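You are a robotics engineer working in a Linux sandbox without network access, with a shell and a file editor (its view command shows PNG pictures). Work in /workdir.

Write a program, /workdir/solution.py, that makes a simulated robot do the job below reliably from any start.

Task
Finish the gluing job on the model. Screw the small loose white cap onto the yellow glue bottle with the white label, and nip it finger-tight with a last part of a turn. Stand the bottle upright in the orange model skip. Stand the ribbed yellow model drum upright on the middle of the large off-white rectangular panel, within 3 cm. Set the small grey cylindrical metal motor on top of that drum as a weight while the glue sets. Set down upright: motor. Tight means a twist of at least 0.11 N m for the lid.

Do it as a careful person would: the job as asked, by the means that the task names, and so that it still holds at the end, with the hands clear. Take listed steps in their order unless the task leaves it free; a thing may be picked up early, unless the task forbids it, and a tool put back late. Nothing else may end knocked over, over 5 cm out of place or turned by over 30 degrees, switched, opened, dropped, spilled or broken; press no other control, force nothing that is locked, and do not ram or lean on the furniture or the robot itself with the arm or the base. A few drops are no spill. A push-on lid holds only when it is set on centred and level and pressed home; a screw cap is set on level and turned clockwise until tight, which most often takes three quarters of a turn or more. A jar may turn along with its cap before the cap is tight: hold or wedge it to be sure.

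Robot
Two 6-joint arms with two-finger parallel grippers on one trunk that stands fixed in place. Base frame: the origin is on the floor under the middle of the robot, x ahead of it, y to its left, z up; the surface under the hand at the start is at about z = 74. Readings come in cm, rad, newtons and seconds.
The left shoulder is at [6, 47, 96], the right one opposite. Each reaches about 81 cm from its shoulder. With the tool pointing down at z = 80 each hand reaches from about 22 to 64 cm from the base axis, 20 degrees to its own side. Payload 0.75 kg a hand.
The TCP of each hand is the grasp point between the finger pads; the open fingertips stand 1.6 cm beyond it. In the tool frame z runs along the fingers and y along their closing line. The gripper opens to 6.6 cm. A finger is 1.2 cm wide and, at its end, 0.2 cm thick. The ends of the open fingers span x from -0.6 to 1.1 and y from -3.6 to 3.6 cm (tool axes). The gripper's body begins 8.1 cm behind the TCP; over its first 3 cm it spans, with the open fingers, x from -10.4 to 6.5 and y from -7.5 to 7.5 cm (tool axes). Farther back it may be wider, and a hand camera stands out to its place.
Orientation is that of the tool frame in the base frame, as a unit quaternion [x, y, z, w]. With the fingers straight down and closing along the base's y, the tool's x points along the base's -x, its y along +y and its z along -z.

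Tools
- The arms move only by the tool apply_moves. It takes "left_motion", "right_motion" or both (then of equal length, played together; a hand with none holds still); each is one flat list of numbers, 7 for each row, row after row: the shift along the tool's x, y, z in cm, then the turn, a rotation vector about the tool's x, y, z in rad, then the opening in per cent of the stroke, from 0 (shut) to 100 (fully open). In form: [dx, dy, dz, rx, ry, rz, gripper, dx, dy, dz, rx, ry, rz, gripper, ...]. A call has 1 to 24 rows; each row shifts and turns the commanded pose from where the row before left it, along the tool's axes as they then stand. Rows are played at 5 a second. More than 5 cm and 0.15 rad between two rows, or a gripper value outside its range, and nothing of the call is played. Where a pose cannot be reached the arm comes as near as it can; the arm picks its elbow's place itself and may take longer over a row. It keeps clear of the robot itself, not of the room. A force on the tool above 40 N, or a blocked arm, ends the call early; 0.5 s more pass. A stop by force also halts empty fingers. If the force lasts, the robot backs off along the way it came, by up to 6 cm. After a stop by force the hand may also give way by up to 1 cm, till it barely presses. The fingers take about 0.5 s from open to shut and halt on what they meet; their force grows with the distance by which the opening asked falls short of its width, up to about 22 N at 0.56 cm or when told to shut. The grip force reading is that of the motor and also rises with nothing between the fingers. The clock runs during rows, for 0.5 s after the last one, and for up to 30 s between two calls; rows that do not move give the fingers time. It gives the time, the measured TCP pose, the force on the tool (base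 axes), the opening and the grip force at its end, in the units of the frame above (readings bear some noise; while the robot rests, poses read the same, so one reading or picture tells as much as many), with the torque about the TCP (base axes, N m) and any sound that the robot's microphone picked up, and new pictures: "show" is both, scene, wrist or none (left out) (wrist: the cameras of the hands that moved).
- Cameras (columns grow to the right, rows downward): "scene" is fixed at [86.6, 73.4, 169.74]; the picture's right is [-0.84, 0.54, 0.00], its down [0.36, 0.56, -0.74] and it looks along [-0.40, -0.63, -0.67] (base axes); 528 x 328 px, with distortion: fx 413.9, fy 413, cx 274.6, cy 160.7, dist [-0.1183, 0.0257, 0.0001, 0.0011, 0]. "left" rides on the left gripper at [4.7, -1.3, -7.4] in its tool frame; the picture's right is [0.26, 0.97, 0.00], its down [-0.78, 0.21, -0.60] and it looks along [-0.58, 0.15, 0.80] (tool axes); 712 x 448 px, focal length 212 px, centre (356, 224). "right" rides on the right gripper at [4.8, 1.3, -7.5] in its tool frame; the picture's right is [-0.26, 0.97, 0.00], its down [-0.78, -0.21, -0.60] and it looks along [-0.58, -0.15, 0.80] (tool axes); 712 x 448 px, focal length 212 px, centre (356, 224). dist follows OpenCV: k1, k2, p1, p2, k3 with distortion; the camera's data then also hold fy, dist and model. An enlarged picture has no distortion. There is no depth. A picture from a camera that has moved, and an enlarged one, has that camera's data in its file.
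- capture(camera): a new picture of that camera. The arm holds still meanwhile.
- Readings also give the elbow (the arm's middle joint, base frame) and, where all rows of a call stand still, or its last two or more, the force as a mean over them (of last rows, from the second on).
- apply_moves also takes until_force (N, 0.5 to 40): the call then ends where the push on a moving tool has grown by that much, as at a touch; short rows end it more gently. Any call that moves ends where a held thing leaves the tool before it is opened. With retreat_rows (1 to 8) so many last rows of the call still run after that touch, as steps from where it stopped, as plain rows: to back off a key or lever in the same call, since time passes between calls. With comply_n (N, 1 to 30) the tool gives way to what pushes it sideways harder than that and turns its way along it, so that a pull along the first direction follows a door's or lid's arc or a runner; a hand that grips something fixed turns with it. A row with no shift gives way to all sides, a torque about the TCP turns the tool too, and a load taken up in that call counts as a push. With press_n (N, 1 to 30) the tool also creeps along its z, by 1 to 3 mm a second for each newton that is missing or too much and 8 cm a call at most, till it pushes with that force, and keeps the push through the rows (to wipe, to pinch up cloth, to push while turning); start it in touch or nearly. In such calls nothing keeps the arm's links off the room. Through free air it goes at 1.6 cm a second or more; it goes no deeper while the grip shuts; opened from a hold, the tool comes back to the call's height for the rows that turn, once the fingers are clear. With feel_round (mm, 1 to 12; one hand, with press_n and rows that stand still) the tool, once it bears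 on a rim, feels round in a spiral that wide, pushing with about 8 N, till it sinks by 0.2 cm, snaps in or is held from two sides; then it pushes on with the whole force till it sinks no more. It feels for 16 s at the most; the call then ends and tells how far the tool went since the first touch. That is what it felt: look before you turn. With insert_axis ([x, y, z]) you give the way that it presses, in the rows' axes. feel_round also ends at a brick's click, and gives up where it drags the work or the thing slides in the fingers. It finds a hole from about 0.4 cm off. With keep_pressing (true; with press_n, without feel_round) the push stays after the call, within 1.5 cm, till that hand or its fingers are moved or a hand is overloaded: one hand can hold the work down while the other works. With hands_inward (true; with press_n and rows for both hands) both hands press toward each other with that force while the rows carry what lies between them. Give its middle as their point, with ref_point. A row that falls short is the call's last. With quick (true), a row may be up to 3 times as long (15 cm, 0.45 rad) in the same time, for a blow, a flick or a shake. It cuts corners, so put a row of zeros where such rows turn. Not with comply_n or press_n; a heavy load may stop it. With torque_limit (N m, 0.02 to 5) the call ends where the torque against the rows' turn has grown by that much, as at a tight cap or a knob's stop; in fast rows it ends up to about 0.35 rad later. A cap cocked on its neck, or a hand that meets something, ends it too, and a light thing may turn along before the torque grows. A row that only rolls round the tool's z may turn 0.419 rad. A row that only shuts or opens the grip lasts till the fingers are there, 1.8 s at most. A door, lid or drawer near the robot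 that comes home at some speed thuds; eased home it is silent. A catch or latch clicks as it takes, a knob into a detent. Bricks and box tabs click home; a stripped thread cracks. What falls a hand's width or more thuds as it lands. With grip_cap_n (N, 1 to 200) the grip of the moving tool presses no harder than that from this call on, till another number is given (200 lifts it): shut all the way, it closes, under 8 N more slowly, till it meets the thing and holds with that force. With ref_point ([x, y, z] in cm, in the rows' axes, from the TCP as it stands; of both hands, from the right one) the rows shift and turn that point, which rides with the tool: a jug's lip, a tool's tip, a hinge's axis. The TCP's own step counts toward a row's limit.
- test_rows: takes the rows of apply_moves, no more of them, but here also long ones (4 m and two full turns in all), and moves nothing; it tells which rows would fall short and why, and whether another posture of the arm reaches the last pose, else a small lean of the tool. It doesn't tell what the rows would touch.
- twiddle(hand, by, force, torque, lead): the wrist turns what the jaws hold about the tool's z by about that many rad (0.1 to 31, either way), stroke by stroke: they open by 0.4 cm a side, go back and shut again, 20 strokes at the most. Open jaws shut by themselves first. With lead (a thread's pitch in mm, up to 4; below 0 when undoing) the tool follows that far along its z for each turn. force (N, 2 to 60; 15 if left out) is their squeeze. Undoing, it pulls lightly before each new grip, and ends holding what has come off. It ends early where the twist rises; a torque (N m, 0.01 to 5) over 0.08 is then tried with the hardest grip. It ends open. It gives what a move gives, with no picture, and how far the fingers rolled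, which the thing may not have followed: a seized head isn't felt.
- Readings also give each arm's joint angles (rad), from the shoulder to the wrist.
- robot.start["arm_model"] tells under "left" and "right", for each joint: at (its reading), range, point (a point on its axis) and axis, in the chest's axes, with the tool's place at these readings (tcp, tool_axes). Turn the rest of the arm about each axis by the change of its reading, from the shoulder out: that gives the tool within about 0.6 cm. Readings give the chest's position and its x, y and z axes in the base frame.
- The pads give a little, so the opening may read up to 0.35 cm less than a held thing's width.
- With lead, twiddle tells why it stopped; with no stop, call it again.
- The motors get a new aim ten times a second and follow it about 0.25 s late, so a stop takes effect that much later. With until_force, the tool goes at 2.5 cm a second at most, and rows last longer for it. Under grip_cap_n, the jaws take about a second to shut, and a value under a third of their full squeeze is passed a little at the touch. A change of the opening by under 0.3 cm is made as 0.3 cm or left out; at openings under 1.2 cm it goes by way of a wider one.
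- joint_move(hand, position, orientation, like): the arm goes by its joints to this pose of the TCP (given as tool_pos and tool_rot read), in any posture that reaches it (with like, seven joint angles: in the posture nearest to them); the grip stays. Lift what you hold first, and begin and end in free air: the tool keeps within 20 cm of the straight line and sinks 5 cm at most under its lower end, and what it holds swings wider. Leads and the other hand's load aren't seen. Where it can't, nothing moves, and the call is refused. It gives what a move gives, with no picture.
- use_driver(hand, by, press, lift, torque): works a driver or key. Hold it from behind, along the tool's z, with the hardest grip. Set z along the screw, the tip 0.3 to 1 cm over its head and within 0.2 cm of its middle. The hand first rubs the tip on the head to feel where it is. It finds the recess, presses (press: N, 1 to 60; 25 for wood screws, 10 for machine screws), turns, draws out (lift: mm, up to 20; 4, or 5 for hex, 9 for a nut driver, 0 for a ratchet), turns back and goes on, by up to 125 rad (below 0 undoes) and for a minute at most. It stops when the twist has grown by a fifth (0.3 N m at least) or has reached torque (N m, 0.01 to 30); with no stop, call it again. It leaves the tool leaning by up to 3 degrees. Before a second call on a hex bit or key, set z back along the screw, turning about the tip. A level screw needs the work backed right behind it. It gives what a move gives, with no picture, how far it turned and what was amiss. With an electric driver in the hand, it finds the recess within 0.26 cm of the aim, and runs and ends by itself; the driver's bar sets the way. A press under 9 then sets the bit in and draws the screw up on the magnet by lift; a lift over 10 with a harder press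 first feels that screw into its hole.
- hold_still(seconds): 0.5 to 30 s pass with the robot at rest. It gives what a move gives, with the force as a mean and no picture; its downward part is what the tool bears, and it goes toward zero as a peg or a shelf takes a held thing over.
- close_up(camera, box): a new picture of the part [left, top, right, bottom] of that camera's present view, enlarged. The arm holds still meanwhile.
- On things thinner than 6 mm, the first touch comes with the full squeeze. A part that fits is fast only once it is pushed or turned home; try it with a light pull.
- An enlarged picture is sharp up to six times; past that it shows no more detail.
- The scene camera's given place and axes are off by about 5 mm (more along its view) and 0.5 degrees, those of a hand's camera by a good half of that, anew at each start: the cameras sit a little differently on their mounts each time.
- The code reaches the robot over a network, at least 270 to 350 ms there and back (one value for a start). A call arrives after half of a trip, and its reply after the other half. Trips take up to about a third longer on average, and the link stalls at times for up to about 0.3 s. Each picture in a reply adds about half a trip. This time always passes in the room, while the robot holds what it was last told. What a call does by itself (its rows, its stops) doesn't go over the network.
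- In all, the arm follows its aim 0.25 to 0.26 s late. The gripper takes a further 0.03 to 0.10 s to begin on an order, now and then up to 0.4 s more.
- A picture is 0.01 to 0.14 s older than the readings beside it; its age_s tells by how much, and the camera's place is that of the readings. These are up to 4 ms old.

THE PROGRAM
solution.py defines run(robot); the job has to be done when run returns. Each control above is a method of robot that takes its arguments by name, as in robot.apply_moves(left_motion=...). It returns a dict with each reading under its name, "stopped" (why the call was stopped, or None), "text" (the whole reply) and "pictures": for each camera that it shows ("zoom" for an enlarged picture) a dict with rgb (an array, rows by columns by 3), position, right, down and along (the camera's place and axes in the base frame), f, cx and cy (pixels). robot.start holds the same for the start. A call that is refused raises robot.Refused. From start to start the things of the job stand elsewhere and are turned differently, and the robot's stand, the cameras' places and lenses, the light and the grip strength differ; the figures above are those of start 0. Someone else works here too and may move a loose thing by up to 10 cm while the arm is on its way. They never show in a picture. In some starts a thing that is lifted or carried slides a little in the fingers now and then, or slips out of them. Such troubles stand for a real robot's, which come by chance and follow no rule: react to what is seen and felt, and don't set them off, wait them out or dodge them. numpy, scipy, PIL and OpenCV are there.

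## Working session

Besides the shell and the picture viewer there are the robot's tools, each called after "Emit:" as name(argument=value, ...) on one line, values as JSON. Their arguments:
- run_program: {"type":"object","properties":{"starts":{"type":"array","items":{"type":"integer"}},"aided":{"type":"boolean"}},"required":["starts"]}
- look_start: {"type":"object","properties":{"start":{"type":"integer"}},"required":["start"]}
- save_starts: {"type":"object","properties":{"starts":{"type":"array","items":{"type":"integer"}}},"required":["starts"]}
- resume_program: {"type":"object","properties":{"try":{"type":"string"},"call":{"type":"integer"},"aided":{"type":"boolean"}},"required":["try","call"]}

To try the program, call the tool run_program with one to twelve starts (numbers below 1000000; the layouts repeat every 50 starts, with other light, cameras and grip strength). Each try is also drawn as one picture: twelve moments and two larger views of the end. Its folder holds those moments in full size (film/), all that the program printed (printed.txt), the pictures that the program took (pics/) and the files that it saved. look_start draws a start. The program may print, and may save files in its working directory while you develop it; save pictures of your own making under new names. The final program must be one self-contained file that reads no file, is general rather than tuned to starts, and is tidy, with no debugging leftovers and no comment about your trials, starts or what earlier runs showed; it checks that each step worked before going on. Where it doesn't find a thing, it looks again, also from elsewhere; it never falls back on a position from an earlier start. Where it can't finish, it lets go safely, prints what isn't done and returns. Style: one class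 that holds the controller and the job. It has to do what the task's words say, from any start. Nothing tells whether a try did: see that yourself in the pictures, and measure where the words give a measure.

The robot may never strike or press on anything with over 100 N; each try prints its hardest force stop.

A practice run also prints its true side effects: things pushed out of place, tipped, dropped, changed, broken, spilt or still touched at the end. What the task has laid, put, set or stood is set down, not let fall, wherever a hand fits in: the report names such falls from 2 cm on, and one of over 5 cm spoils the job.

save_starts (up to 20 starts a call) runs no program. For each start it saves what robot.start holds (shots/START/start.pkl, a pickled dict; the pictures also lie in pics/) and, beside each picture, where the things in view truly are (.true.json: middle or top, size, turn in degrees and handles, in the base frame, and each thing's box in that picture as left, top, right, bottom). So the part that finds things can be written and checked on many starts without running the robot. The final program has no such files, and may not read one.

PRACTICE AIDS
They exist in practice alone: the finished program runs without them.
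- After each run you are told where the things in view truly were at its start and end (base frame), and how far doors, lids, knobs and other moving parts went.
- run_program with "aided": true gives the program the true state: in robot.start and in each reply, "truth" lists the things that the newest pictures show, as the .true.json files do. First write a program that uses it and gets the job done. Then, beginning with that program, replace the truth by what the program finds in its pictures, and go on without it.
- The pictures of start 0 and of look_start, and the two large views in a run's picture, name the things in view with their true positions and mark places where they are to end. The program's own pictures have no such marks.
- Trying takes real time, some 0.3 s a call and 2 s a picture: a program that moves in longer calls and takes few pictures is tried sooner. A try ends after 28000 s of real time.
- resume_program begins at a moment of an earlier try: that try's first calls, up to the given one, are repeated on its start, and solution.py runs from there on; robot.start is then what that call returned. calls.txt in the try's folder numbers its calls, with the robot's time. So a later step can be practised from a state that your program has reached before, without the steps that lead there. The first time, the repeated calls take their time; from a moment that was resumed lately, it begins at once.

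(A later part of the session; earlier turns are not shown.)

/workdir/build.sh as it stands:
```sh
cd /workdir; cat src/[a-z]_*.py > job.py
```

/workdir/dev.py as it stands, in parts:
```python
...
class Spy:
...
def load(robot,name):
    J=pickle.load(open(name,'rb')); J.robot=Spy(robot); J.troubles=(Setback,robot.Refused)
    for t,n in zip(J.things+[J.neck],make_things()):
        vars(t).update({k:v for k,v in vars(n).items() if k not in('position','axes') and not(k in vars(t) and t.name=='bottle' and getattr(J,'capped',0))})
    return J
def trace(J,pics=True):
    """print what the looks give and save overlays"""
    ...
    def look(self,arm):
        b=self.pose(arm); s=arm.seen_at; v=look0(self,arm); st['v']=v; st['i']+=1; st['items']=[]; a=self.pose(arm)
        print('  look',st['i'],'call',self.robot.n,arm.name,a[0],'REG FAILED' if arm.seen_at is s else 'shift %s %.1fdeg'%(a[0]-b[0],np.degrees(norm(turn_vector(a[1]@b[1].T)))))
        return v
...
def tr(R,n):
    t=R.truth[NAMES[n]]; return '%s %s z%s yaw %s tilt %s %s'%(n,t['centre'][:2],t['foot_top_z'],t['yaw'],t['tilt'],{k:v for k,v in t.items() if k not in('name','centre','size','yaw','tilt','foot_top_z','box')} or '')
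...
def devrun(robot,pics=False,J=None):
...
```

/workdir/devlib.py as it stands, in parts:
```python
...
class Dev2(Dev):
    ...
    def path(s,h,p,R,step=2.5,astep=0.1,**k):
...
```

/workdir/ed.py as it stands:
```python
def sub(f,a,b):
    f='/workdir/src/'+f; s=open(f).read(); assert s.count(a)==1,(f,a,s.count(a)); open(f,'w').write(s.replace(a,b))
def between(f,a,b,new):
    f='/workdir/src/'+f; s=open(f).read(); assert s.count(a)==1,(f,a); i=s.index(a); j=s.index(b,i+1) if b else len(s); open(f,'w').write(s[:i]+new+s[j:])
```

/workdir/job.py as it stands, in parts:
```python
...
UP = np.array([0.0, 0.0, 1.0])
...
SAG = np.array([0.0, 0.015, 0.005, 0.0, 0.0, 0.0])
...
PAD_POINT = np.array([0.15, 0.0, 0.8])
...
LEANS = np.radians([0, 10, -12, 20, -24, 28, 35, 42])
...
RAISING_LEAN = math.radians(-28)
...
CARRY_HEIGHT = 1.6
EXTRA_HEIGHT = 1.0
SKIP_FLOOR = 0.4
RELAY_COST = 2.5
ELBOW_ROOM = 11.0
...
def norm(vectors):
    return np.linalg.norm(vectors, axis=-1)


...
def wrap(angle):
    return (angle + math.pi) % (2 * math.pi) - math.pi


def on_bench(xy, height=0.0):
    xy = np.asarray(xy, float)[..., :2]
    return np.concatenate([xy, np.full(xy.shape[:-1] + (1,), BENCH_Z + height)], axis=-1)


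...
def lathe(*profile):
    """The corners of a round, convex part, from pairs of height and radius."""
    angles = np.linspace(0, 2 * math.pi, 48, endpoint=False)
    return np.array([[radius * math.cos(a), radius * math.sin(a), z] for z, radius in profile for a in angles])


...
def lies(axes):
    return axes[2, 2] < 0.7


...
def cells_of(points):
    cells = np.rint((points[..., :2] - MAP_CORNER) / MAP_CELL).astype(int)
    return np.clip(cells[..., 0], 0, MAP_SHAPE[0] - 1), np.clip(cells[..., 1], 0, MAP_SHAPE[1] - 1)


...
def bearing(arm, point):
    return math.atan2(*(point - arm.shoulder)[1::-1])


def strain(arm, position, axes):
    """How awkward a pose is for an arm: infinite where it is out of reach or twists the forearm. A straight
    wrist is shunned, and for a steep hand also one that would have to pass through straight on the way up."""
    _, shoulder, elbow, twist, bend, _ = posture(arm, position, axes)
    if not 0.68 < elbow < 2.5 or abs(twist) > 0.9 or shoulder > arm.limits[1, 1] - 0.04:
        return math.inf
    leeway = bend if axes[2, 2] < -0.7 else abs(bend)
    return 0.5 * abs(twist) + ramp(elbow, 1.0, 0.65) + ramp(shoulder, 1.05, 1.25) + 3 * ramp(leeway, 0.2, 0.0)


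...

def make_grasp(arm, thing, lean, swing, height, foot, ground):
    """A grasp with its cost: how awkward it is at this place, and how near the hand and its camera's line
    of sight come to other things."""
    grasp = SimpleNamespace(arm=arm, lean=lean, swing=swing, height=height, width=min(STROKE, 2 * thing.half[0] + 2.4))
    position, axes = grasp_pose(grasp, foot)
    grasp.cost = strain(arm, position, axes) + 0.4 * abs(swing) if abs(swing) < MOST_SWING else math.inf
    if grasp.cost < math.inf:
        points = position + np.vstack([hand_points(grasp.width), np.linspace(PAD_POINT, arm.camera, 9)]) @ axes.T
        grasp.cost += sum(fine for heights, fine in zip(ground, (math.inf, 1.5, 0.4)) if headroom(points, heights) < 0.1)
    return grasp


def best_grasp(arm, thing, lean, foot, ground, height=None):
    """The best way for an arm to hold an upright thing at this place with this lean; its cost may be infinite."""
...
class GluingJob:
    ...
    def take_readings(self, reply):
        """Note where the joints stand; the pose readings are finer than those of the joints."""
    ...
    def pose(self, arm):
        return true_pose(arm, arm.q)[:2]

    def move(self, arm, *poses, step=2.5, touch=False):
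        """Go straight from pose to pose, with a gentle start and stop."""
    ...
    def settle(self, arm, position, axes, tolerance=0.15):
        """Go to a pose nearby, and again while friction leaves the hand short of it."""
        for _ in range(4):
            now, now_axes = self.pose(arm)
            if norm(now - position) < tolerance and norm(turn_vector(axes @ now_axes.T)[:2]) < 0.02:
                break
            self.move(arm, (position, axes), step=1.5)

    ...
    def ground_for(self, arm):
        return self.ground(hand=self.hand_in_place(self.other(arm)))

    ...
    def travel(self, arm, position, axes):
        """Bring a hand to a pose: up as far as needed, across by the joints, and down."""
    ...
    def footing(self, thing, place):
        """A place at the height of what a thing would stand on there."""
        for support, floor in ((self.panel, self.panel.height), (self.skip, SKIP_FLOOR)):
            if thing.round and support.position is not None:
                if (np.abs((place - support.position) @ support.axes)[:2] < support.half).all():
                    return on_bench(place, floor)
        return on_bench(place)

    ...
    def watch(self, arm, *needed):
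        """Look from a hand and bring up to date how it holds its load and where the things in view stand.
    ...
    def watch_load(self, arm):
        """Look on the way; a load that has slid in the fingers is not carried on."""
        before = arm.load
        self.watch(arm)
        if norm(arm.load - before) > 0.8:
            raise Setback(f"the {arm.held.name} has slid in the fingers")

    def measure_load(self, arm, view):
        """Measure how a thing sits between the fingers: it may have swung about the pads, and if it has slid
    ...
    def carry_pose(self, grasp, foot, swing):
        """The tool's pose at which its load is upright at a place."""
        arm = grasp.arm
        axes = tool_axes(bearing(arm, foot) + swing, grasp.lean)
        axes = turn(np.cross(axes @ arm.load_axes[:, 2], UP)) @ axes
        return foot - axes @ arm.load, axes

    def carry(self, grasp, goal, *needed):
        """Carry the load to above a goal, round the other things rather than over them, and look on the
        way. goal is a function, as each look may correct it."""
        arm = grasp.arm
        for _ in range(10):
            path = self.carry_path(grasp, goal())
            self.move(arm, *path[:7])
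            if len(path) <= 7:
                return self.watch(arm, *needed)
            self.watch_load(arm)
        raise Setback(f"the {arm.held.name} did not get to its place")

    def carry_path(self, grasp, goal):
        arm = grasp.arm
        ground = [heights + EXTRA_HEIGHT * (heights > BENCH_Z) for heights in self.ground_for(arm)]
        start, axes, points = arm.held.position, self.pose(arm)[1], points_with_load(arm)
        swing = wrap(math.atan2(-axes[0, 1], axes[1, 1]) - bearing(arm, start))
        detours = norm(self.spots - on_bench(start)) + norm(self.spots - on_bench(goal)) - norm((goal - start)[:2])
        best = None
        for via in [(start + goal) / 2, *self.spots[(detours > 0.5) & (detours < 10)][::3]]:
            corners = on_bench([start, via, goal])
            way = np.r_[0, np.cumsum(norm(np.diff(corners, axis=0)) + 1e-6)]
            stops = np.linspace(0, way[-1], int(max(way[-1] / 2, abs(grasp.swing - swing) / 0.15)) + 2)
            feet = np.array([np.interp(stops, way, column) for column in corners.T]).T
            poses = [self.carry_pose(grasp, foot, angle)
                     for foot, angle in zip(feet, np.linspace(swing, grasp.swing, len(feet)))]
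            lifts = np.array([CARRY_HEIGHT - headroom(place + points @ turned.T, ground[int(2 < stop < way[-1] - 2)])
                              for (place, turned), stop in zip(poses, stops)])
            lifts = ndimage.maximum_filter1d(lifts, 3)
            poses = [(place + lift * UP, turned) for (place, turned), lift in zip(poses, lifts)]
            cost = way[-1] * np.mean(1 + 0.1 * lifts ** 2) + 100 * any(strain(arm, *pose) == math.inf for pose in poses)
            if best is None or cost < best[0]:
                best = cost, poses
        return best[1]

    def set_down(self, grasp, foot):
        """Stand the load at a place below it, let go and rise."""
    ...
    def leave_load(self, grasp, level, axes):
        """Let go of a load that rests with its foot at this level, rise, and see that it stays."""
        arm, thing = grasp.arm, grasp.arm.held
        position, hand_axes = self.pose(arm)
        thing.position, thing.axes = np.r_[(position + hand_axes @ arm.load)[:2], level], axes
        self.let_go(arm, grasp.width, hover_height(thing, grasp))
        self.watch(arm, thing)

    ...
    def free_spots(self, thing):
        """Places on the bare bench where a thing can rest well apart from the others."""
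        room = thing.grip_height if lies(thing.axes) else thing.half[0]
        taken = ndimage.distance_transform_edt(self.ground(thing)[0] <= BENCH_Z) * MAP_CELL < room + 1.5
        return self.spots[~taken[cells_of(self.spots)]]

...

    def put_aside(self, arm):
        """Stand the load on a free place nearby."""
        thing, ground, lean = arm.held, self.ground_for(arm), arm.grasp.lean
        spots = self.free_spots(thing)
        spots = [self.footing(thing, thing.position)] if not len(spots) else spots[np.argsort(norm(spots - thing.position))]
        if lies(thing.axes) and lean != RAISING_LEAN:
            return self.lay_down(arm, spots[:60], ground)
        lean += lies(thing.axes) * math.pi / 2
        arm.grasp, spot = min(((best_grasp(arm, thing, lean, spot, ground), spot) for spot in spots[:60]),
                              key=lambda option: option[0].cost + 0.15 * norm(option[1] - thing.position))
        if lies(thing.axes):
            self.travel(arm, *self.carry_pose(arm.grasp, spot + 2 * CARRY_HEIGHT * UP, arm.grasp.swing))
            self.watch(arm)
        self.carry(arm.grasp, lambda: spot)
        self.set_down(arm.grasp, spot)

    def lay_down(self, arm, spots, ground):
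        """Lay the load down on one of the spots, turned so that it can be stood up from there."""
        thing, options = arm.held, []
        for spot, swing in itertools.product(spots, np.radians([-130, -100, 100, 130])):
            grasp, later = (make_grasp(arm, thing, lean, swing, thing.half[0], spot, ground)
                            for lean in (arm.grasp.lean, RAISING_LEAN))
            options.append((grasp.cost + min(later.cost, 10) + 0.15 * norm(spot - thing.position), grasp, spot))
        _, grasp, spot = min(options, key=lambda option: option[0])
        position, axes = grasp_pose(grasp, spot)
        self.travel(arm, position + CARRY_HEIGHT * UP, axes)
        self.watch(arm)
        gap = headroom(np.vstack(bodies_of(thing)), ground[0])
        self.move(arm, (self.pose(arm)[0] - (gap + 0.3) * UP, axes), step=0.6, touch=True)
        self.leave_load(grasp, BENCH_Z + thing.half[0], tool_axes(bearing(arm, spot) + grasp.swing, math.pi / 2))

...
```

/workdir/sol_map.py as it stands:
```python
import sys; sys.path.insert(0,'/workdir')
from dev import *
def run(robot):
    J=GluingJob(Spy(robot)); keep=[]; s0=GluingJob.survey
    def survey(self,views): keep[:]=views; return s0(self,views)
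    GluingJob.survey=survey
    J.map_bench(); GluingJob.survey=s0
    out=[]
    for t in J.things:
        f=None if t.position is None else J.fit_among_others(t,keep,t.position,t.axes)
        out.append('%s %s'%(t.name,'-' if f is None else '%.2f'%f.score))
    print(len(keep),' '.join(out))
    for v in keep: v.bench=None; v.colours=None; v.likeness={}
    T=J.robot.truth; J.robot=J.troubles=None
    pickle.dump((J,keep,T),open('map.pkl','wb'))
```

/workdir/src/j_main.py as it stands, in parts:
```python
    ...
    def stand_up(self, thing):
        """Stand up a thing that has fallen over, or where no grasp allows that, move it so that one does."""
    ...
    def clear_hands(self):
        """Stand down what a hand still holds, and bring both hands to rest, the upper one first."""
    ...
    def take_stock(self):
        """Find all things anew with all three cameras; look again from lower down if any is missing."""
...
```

```bash
cd /workdir && python - <<'E'
from ed import *
sub('h_job.py','''            self.move(arm, *path[:7])
''','''            self.move(arm, *path[:7], step=1.5)
''')
sub('h_job.py','''        swing = wrap(math.atan2(-axes[0, 1], axes[1, 1]) - bearing(arm, start))
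''','''        swing = swing_of(arm, axes, start)
''')
sub('e_plan.py','''def strain(arm, position, axes):''','''def swing_of(arm, axes, foot):
    """How far a tool above a foot point is turned away from the arm's own direction."""
    return wrap(math.atan2(-axes[0, 1], axes[1, 1]) - bearing(arm, foot))


def strain(arm, position, axes):''')
between('i_cap.py' if 'def put_aside' in open('src/i_cap.py').read() else 'j_main.py','    def put_aside(self, arm):','    def lay_down(','''    def put_aside(self, arm):
        """Stand the load right where it is, as the fingers may barely hold it, or else on a free place nearby."""
        thing, ground, lean = arm.held, self.ground_for(arm), arm.grasp.lean
        spots, below = self.free_spots(thing), self.footing(thing, thing.position)
        spots = spots[np.argsort(norm(spots - below))] if len(spots) else below[None]
        if not lies(thing.axes) and self.stands_free(thing, below, ground):
            arm.grasp.swing = swing_of(arm, self.pose(arm)[1], below)
            return self.set_down(arm.grasp, below)
        if lies(thing.axes) and lean != RAISING_LEAN:
            return self.lay_down(arm, spots, ground)
        lean += lies(thing.axes) * math.pi / 2
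        arm.grasp, spot = min(((best_grasp(arm, thing, lean, spot, ground), spot) for spot in spots[:60]),
                              key=lambda option: option[0].cost + 0.15 * norm(option[1] - thing.position))
        if lies(thing.axes):
            self.travel(arm, *self.carry_pose(arm.grasp, spot + 2 * CARRY_HEIGHT * UP, arm.grasp.swing))
            self.watch(arm)
        self.carry(arm.grasp, lambda: spot)
        self.set_down(arm.grasp, spot)

    def stands_free(self, thing, foot, ground):
        """Whether a thing would stand at a place with its whole foot on the bare bench or on the panel."""
        levels = ground[0][cells_of(foot + lathe((0, thing.half[0])))]
        return np.abs(levels - foot[2]).max() < 0.1 and norm(self.spots - on_bench(foot)).min() < 3

''')
E
sh build.sh; grep -n "def between" -A12 ed.py; grep -n "def set_down" -B1 -A12 job.py; cp sol_map.py solution.py
```

```text
3:def between(f,a,b,new):
4-    f='/workdir/src/'+f; s=open(f).read(); assert s.count(a)==1,(f,a); i=s.index(a); j=s.index(b,i+1) if b else len(s); open(f,'w').write(s[:i]+new+s[j:])
1232-
1233:    def set_down(self, grasp, foot):
1234-        """Stand the load at a place below it, let go and rise."""
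1235-        arm = grasp.arm
1236-        position, axes = self.carry_pose(grasp, foot, grasp.swing)
1237-        self.settle(arm, np.r_[position[:2], self.pose(arm)[0][2]], axes, 0.3)
1238-        self.move(arm, (position + 0.7 * UP, axes), step=1.5)
1239-        self.measure_load(arm, self.look(arm))
1240-        position, axes = self.carry_pose(grasp, foot, grasp.swing)
1241-        self.settle(arm, position + 0.6 * UP, axes, 0.2)
1242-        self.move(arm, (position - 0.3 * UP, axes), step=0.6, touch=True)
1243-        self.leave_load(grasp, foot[2], np.eye(3))
1244-
1245-    def leave_load(self, grasp, level, axes):
```

Emit:
run_program(starts=[158], aided=true)

```text
start 158: the program ran to its end; ended at 38 s after 22 calls; force stops 0; side effects: none; picture: runs/067_start158/film.png
truly, at the start (base frame, cm): glue bottle middle [44.9, -1.9, 78.9], turned -149.0 degrees; model skip middle [63.0, -14.5, 76.3], turned 0.0 degrees; yellow model drum middle [52.0, -15.7, 77.1], turned 133.0 degrees; spare floor panel middle [49.1, 19.9, 74.4], turned -82.0 degrees; drive motor middle [36.9, -3.7, 76.8], turned 177.0 degrees; lid middle [54.0, 7.0, 74.8], turned -90.0 degrees
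truly, at the end (base frame, cm): glue bottle middle [44.9, -1.9, 78.9], turned -149.0 degrees; model skip middle [63.0, -14.5, 76.3], turned 0.0 degrees; yellow model drum middle [52.0, -15.7, 77.1], turned 133.0 degrees; spare floor panel middle [49.1, 19.9, 74.4], turned -82.0 degrees; drive motor middle [36.9, -3.7, 76.8], turned 177.0 degrees; near cab door middle [32.5, -69.5, 89.9], turned to 0.0 degrees (shut 0.0, open 80.0); truck front wheels middle [41.2, -71.5, 78.3], turned to -0.0 degrees (shut 0.0, open 360.0); model truck middle [41.2, -90.7, 88.5], turned -90.0 degrees; stray screw middle [59.1, -33.1, 74.2], turned 20.0 degrees
truly, parts that move: near cab door turns from 0 (shut) to 80 (open) degrees: 0 at the start, 0 to 0 on the way, 0 at the end; truck front wheels turns from 0 (shut) to 360 (open) degrees: -0 at the start, -0 to -0 on the way, -0 at the end
12 panel 0.99 skip 0.88 drum 0.99 bottle 0.96 motor 0.94 cap 0.99
```

```bash
cd /workdir && python - <<'E'
from ed import *
f='i_cap.py' if 'def put_aside' in open('src/i_cap.py').read() else 'j_main.py'
sub(f,'''        if not lies(thing.axes) and self.stands_free(thing, below, ground):
            arm.grasp.swing = swing_of(arm, self.pose(arm)[1], below)
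            return self.set_down(arm.grasp, below)
''','''        here = make_grasp(arm, thing, lean, swing_of(arm, self.pose(arm)[1], below), arm.grasp.height, below, ground)
        if not lies(thing.axes) and here.cost < math.inf and self.stands_free(thing, below, ground):
            return self.set_down(here, below)
''')
E
sh build.sh
cat > solution.py <<'E'
import sys; sys.path.insert(0,'/workdir')
from dev import *
def run(robot):
    J,_,_=pickle.load(open('/workdir/runs/067_start158/map.pkl','rb')); pickle.dump(J,open('J0.pkl','wb')); J=load(robot,'J0.pkl')
    J.take_readings(J.robot.hold_still(seconds=0.5)); a=J.left; a.play=SAG; a.opening=0.0; J.look(a)
    p,ax=J.pose(a); lean=math.acos(-ax[2,2]); lean=LEANS[np.abs(LEANS-lean).argmin()]
    a.held=J.bottle; a.grasp=SimpleNamespace(arm=a,lean=lean,swing=0,height=5.4,width=6.44); a.load=PAD_POINT-5.4*UP@ax; a.load_axes=ax.T
    trace(J,True); J.watch(a); print(np.degrees(lean),J.bottle.position,tr(J.robot,'bottle'))
    for n in('set_down','carry'):
        def w(n=n,f=getattr(GluingJob,n)):
            def g(self,*a): print('==',n); return f(self,*a)
            setattr(GluingJob,n,g)
        w()
    try: J.clear_hands()
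    except Setback as e: print(e)
    print(J.bottle.position,tr(J.robot,'bottle'))
E
```

```text
(no output)
```

Emit:
resume_program(try="065_start158", call=34, aided=true)

```text
start 158: the program ran to its end; ended at 83 s after 8 calls; force stops 1, the hardest at 42 N; side effects: glue yellow is still touched; picture: runs/068_start158/film.png
truly, at the start (base frame, cm): glue bottle middle [44.9, -1.9, 78.9], turned -149.0 degrees; model skip middle [63.0, -14.5, 76.3], turned 0.0 degrees; yellow model drum middle [52.0, -15.7, 77.1], turned 133.0 degrees; spare floor panel middle [49.1, 19.9, 74.4], turned -82.0 degrees; drive motor middle [36.9, -3.7, 76.8], turned 177.0 degrees; lid middle [54.0, 7.0, 74.8], turned -90.0 degrees
truly, at the end (base frame, cm): glue bottle middle [41.4, 7.5, 79.0], turned -163.0 degrees; model skip middle [63.0, -14.5, 76.3], turned 0.0 degrees; yellow model drum middle [52.0, -15.7, 77.1], turned 133.0 degrees; spare floor panel middle [49.1, 19.9, 74.4], turned -82.0 degrees; drive motor middle [36.9, -3.7, 76.8], turned 177.0 degrees; lid middle [54.0, 7.0, 74.8], turned -90.0 degrees; stray screw middle [58.0, 20.5, 74.2], turned -35.0 degrees; near cab door middle [32.5, -69.5, 89.9], turned to 0.0 degrees (shut 0.0, open 80.0); yellow duster middle [72.3, 0.6, 74.0], its own corners [[62.3, 11.0, 74.1], [61.7, -8.8, 74.1], [81.6, -9.4, 74.2], [82.2, 10.3, 74.1]], 100% lying open; paint brush middle [71.4, 14.1, 74.5], turned 5.0 degrees; paint stirrer middle [74.1, 18.4, 74.4], turned -10.0 degrees; cup of nuts middle [75.5, -13.5, 77.0], turned -90.0 degrees; truck front wheels middle [41.2, -71.5, 78.3], turned to -0.0 degrees (shut 0.0, open 360.0); model timber middle [71.0, -22.5, 74.7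], turned -104.0 degrees; model truck middle [41.2, -90.7, 88.5], turned -90.0 degrees
truly, parts that move: near cab door turns from 0 (shut) to 80 (open) degrees: 0 at the start, 0 to 0 on the way, 0 at the end; truck front wheels turns from 0 (shut) to 360 (open) degrees: -0 at the start, -0 to -0 on the way, -0 at the end
  look 1 call 3 left [40.3   8.7  81.88] shift [0.01 0.   0.01] 0.1deg
    load bottle [ 0.62 -0.44  7.66] d [-1.4  -0.48  1.8 ] tilt [-9.11 -2.3 ] z 74.48 true [73.9, 84.3] 8 score 0.01 w 3.55 all [0.25, 0.07, 0.08, 0.06, 0.02, 0.01]
20.0 [41.29  6.83 74.48] bottle [41.3, 7.6] z[73.9, 84.3] yaw -166.0 tilt 8 
== set_down
      call 8 apply_moves STOP stopped in row 4 (left hand): the force on the tool passed its limit at 42 N (the readings are from after the stop); the commanded pose is now the measured one []
the left arm stopped: stopped in row 4 (left hand): the force on the tool passed its limit at 42 N (the readings are from after the stop); the commanded pose is now the measured one
[41.29  6.83 74.48] bottle [41.4, 7.5] z[73.9, 84.2] yaw -163.0 tilt 8
```

```bash
cd /workdir && python - <<'E'
from ed import *
f='i_cap.py' if 'def put_aside' in open('src/i_cap.py').read() else 'j_main.py'
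sub(f,'''        if not lies(thing.axes) and here.cost''','''        if not lies(thing.axes) and thing.position[2] < below[2] + 0.7:
            return self.leave_load(here, below[2], np.eye(3))
        if not lies(thing.axes) and here.cost''')
sub(f,'''"""Stand the load right where it is, as the fingers may barely hold it, or else on a free place nearby."""''','''"""Stand the load right where it is, as the fingers may barely hold it, or else on a free place nearby.
        One that has slid down onto the bench only needs to be let go."""''')
E
sh build.sh
```

```text
(no output)
```

Emit:
resume_program(try="065_start158", call=34, aided=true)

```text
start 158: the program ran to its end; ended at 86 s after 9 calls; force stops 0; side effects: none; picture: runs/069_start158/film.png
truly, at the start (base frame, cm): glue bottle middle [44.9, -1.9, 78.9], turned -149.0 degrees; model skip middle [63.0, -14.5, 76.3], turned 0.0 degrees; yellow model drum middle [52.0, -15.7, 77.1], turned 133.0 degrees; spare floor panel middle [49.1, 19.9, 74.4], turned -82.0 degrees; drive motor middle [36.9, -3.7, 76.8], turned 177.0 degrees; lid middle [54.0, 7.0, 74.8], turned -90.0 degrees
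truly, at the end (base frame, cm): glue bottle middle [41.6, 7.2, 78.9], turned -160.0 degrees; model skip middle [63.0, -14.5, 76.3], turned 0.0 degrees; yellow model drum middle [52.0, -15.7, 77.1], turned 133.0 degrees; spare floor panel middle [49.1, 19.9, 74.4], turned -82.0 degrees; drive motor middle [36.9, -3.7, 76.8], turned 177.0 degrees; near cab door middle [32.5, -69.5, 89.9], turned to 0.0 degrees (shut 0.0, open 80.0); truck front wheels middle [41.2, -71.5, 78.3], turned to -0.0 degrees (shut 0.0, open 360.0); model truck middle [41.2, -90.7, 88.5], turned -90.0 degrees
truly, parts that move: near cab door turns from 0 (shut) to 80 (open) degrees: 0 at the start, 0 to 0 on the way, 0 at the end; truck front wheels turns from 0 (shut) to 360 (open) degrees: -0 at the start, -0 to -0 on the way, -0 at the end
  look 1 call 3 left [40.3   8.7  81.89] shift [0.01 0.   0.01] 0.1deg
    load bottle [ 0.61 -0.44  7.44] d [-1.4  -0.48  1.57] tilt [-10.71  -3.9 ] z 74.70 true [73.9, 84.3] 8 score 0.01 w 3.55 all [0.24, 0.06, 0.07, 0.06, 0.01, 0.01]
20.0 [41.25  6.88 74.7 ] bottle [41.3, 7.6] z[73.9, 84.3] yaw -166.0 tilt 8 
      truth 5 glue bottle [41.3, 7.6, 79.1] > [41.4, 7.7, 78.9] tilt 0
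  look 2 call 8 left [40.42  8.61 91.88] shift [-0.06 -0.04  0.1 ] 0.1deg
    seen bottle [41.61  6.94 74.  ] d [0.38 0.04] true [41.6, 7.2, 78.9]
[41.61  6.94 74.  ] bottle [41.6, 7.2] z[74.0, 83.8] yaw -160.0 tilt 0
```

```bash
cd /workdir && python - <<'E'
from ed import *
f='i_cap.py' if 'def put_aside' in open('src/i_cap.py').read() else 'j_main.py'
sub(f,'below[2] + 0.7','below[2] + 0.9')
E
sh build.sh
cat > solution.py <<'E'
import sys; sys.path.insert(0,'/workdir')
from dev import *
def run(robot):
    J,_,_=pickle.load(open('/workdir/runs/067_start158/map.pkl','rb')); pickle.dump(J,open('J0.pkl','wb')); J=load(robot,'J0.pkl')
    J.take_readings(J.robot.hold_still(seconds=0.5))
    for a in J.arms: a.play=SAG; a.opening=a.width
    J.motor.position=None; J.bottle.position=on_bench([41,5])
    def work():
        J.take_stock()
        for i in range(4):
            if not lies(J.bottle.axes): break
            try: J.stand_up(J.bottle)
            except Setback as e: print('Setback',e); J.take_stock()
    J.work=work
    import dev
    dev.save=lambda J,name:None
    devrun(robot,True,J)
E
```

```text
(no output)
```

Emit:
resume_program(try="065_start158", call=85, aided=true)

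```text
start 158: the program ran to its end; ended at 323 s after 94 calls; force stops 0; side effects: none; picture: runs/070_start158/film.png
truly, at the start (base frame, cm): glue bottle middle [44.9, -1.9, 78.9], turned -149.0 degrees; model skip middle [63.0, -14.5, 76.3], turned 0.0 degrees; yellow model drum middle [52.0, -15.7, 77.1], turned 133.0 degrees; spare floor panel middle [49.1, 19.9, 74.4], turned -82.0 degrees; drive motor middle [36.9, -3.7, 76.8], turned 177.0 degrees; lid middle [54.0, 7.0, 74.8], turned -90.0 degrees
truly, at the end (base frame, cm): glue bottle middle [42.3, 3.8, 78.9], turned 55.0 degrees; model skip middle [63.0, -14.5, 76.3], turned 0.0 degrees; yellow model drum middle [52.0, -15.7, 77.1], turned 133.0 degrees; spare floor panel middle [49.1, 19.9, 74.4], turned -82.0 degrees; drive motor middle [36.0, -13.7, 76.8], turned -177.0 degrees; near cab door middle [32.5, -69.5, 89.9], turned to 0.0 degrees (shut 0.0, open 80.0); far cab door middle [49.9, -69.5, 89.9], turned to 0.0 degrees (shut 0.0, open 80.0); truck front wheels middle [41.2, -71.5, 78.3], turned to -0.0 degrees (shut 0.0, open 360.0); model truck middle [41.2, -90.7, 88.5], turned -90.0 degrees; stray screw middle [59.1, -33.1, 74.2], turned 20.0 degrees
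truly, parts that move: near cab door turns from 0 (shut) to 80 (open) degrees: 0 at the start, 0 to 0 on the way, 0 at the end; truck front wheels turns from 0 (shut) to 360 (open) degrees: -0 at the start, -0 to -0 on the way, -0 at the end; far cab door turns from 0 (shut) to 80 (open) degrees: 0 at the start, 0 to 0 on the way, 0 at the end
take_stock@21 | lay_down@43 | stand_up bottle@43 | !! set_down @70: the bottle is not where it was | take_stock@94
open: ['screw the cap on', 'stand the bottle on the skip', 'stand the drum on the panel', 'stand the motor on the drum']
```

```bash
cd /workdir && grep -v "^  File\|^    [a-z~^]*[ :(].*)$\|Traceback\|~~\|  look" runs/070_start158/log.txt | cut -c1-200; ls runs/070_start158/*.png | xargs -n1 basename | tr '\n' ' '
```

```text
== take_stock  call 1 t 162.0
== stand_up bottle call 21 t 192.4
== pick_up bottle  call 21 t 192.4
    seen bottle [37.57  0.65 76.02] d [-0.02 -0.02] true [40.7, -2.9, 75.9]
    seen bottle [37.58  0.66 76.02] d [0.02 0.01] true [40.7, -2.9, 75.9]
      truth 33 glue bottle [40.5, -2.9, 75.9] > [40.4, -2.8, 77.7] tilt 91
    load bottle [ 5.14  0.06 -1.11] d [ 0.02  0.06 -0.09] tilt [45.01 35.43] z 77.97 true [75.3, 80.3] 91 score 0.98 w 3.78 all [0.99, 0.98]
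== put_aside left call 34 t 217.4
== lay_down left   call 34 t 217.4
      truth 35 glue bottle [40.4, -2.8, 77.8] > [40.4, -2.7, 82.9] tilt 91
      truth 36 glue bottle [40.4, -2.7, 82.9] > [38.4, 4.4, 83.2] tilt 91
      truth 37 glue bottle [38.4, 4.4, 83.2] > [38.4, 4.5, 77.6] tilt 91
    load bottle [ 5.14  0.07 -1.1 ] d [0.01 0.01 0.01] tilt [ 24.99 -51.56] z 77.72 true [75.1, 80.1] 91 score 1.00 w 3.78 all [0.97, 1.0]
      truth 39 glue bottle [38.4, 4.5, 77.6] > [38.5, 4.5, 75.9] tilt 91
    seen bottle [42.93  6.41 76.02] d [ 0.05 -0.03] true [38.5, 4.5, 75.9]
== stand_up bottle call 43 t 235.1
== pick_up bottle  call 43 t 235.1
    seen bottle [42.88  6.46 76.02] d [-0.05  0.04] true [38.5, 4.5, 75.9]
    seen bottle [42.87  6.48 76.02] d [-0.01  0.03] true [38.5, 4.5, 75.9]
      truth 53 glue bottle [38.5, 4.5, 75.9] > [38.4, 4.5, 77.7] tilt 90
    load bottle [4.91 0.   3.19] d [ 0.01  0.   -0.08] tilt [ 25.43 -51.34] z 77.85 true [75.2, 80.2] 90 score 0.96 w 3.78 all [0.98, 0.96]
== put_aside left call 54 t 252.4
      truth 55 glue bottle [38.4, 4.5, 77.7] > [38.2, 4.7, 89.2] tilt 90
      truth 56 glue bottle [38.2, 4.7, 89.2] > [38.1, 0.1, 85.2] tilt 28
      truth 57 glue bottle [38.1, 0.1, 85.2] > [40.9, 3.1, 84.9] tilt 17
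      truth 58 glue bottle [40.9, 3.1, 84.9] > [42.0, 4.2, 88.8] tilt 0
      truth 59 glue bottle [42.0, 4.2, 88.8] > [42.0, 4.4, 81.7] tilt 0
    load bottle [4.91 0.   3.19] d [0. 0. 0.] tilt [0.23 0.45] z 76.72 true [76.8, 86.6] 0 score 0.17 w 3.78 all [0.01, 0.15, 0.25, 0.25, 0.22, 0.17]
== carry   call 60 t 266.2
      truth 61 glue bottle [42.0, 4.3, 81.7] > [42.1, 4.0, 80.6] tilt 1
    load bottle [4.91 0.   3.19] d [0. 0. 0.] tilt [ 0.22 -0.02] z 75.60 true [75.7, 85.5] 1 score 0.14 w 3.78 all [0.0, 0.07, 0.16, 0.18, 0.16, 0.14]
== set_down   call 62 t 268.5
    load bottle [4.91 0.   3.19] d [0. 0. 0.] tilt [-0.17 -0.92] z 75.01 true [74.8, 84.7] 1 score 0.08 w 3.78 all [0.0, 0.02, 0.11, 0.13, 0.12, 0.08]
!! set_down @70: the bottle is not where it was
           ~^^^^^^^^^^^^^
    self.leave_load(grasp, foot[2], np.eye(3))
    self.watch(arm, thing)
job.Setback: the bottle is not where it was
Setback the bottle is not where it was
== take_stock  call 70 t 279.7
film.png o07.png o08.png o09.png o09_load.png o10.png o10_load.png o11.png o12.png o13.png o14.png o14_load.png o15.png o15_load.png o16.png o16_load.png o17_load.png o18.png 
```

```bash
cd /workdir && python - <<'E'
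from ed import *
f='i_cap.py' if 'def put_aside' in open('src/i_cap.py').read() else 'j_main.py'
between(f,'    def put_aside(self, arm):','        if lies(thing.axes) and lean != RAISING_LEAN:','''    def put_aside(self, arm):
        """Stand the load right where it is, as the fingers may barely hold it, or else on a free place nearby."""
        thing, ground, lean = arm.held, self.ground_for(arm), arm.grasp.lean
        spots, below = self.free_spots(thing), self.footing(thing, thing.position)
        spots = spots[np.argsort(norm(spots - below))] if len(spots) else below[None]
        if not lies(thing.axes):
            here = make_grasp(arm, thing, lean, swing_of(arm, self.pose(arm)[1], below), arm.grasp.height, below, ground)
            if has_landed(arm, below) or (here.cost < math.inf and self.stands_free(thing, below, ground)):
                return self.set_down(here, below)
''')
between('h_job.py','    def set_down(self, grasp, foot):','    def leave_load(','''    def set_down(self, grasp, foot):
        """Stand the load at a place below it, let go and rise. One that has slid down by itself is just let go."""
        arm = grasp.arm
        if not has_landed(arm, foot):
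            position, axes = self.carry_pose(grasp, foot, grasp.swing)
            self.settle(arm, np.r_[position[:2], self.pose(arm)[0][2]], axes, 0.3)
            self.move(arm, (position + 0.7 * UP, axes), step=1.5)
            self.measure_load(arm, self.look(arm))
        if not has_landed(arm, foot):
            position, axes = self.carry_pose(grasp, foot, grasp.swing)
            self.settle(arm, position + 0.6 * UP, axes, 0.2)
            self.move(arm, (position - 0.3 * UP, axes), step=0.6, touch=True)
        self.leave_load(grasp, foot[2], np.eye(3))

''')
sub('e_plan.py','''def make_grasp(arm,''','''def has_landed(arm, foot):
    """Whether an upright load has slid down between the fingers as far as the level of a foot point."""
    slide = (PAD_POINT - arm.load) @ arm.load_axes[:, 2] - arm.held.grip_height
    return slide > SLIDE and arm.held.position[2] < foot[2] + 0.9


def make_grasp(arm,''')
sub('h_job.py','norm(arm.load - before) > 0.8','norm(arm.load - before) > SLIDE')
sub('a_head.py','''SKIP_FLOOR = 0.4
''','''SLIDE = 0.8
SKIP_FLOOR = 0.4
''')
E
sh build.sh; sed -n '/def put_aside/,/def clear_hands/p' job.py; sed -n '56,80p' job.py; cp sol_dev.py solution.py
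```

```text
    def put_aside(self, arm):
        """Stand the load right where it is, as the fingers may barely hold it, or else on a free place nearby."""
        thing, ground, lean = arm.held, self.ground_for(arm), arm.grasp.lean
        spots, below = self.free_spots(thing), self.footing(thing, thing.position)
        spots = spots[np.argsort(norm(spots - below))] if len(spots) else below[None]
        if not lies(thing.axes):
            here = make_grasp(arm, thing, lean, swing_of(arm, self.pose(arm)[1], below), arm.grasp.height, below, ground)
            if has_landed(arm, below) or (here.cost < math.inf and self.stands_free(thing, below, ground)):
                return self.set_down(here, below)
        if lies(thing.axes) and lean != RAISING_LEAN:
            return self.lay_down(arm, spots, ground)
        lean += lies(thing.axes) * math.pi / 2
        arm.grasp, spot = min(((best_grasp(arm, thing, lean, spot, ground), spot) for spot in spots[:60]),
                              key=lambda option: option[0].cost + 0.15 * norm(option[1] - thing.position))
        if lies(thing.axes):
            self.travel(arm, *self.carry_pose(arm.grasp, spot + 2 * CARRY_HEIGHT * UP, arm.grasp.swing))
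            self.watch(arm)
        self.carry(arm.grasp, lambda: spot)
        self.set_down(arm.grasp, spot)

    def stands_free(self, thing, foot, ground):
        """Whether a thing would stand at a place with its whole foot on the bare bench or on the panel."""
        levels = ground[0][cells_of(foot + lathe((0, thing.half[0])))]
        return np.abs(levels - foot[2]).max() < 0.1 and norm(self.spots - on_bench(foot)).min() < 3

    def lay_down(self, arm, spots, ground):
        """Lay the load down on one of the spots, turned so that it can be stood up from there."""
        thing, options = arm.held, []
        for spot, swing in itertools.product(spots, np.radians([-130, -100, 100, 130])):
            grasp, later = (make_grasp(arm, thing, lean, swing, thing.half[0], spot, ground)
                            for lean in (arm.grasp.lean, RAISING_LEAN))
            options.append((grasp.cost + min(later.cost, 10) + 0.15 * norm(spot - thing.position), grasp, spot))
        _, grasp, spot = min(options, key=lambda option: option[0])
        position, axes = grasp_pose(grasp, spot)
        self.travel(arm, position + CARRY_HEIGHT * UP, axes)
        self.watch(arm)
        gap = headroom(np.vstack(bodies_of(thing)), ground[0])
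        self.move(arm, (self.pose(arm)[0] - (gap + 0.3) * UP, axes), step=0.6, touch=True)
        self.leave_load(grasp, BENCH_Z + thing.half[0], tool_axes(bearing(arm, spot) + grasp.swing, math.pi / 2))

    def clear_hands(self):

# Places of the left hand, mirrored for the right one: at rest, and to look at the bench (x, y, lean).
PARK = np.array([24.0, 40.0, 100.0])
LOOKOUTS = [(27, 9, 0.0), (36, 24, 0.0), (44, 11, 0.15)]
LOOKOUT_Z = 102.0
SCENE_TILES = list(itertools.product([(21, 45), (43, 66)], [(-38, -11), (-13, 13), (11, 38)]))
SEARCH_AREA = np.array([27.0, 45.0])
# Scores of a fit: good enough for a thing where it is expected, beyond doubt, and the lead of a clearly better one.
FAIR, SURE, CLEARLY = 0.4, 0.8, 0.2
TRAVEL_HEIGHT = 4.0
CARRY_HEIGHT = 1.6
EXTRA_HEIGHT = 1.0
SLIDE = 0.8
SKIP_FLOOR = 0.4
RELAY_COST = 2.5
ELBOW_ROOM = 11.0
MOST_STEPS = 30
MOST_REPEATS = 4

# Capping: how the other hand holds the bottle, and how far the cap's hand may roll beside it.
HOLD_LEAN = math.radians(79)
HOLD_HEIGHT = 6.0
NECK_TOP = 9.8
CAP_DEPTH = 1.0
FREE_ROLL = 0.6
```

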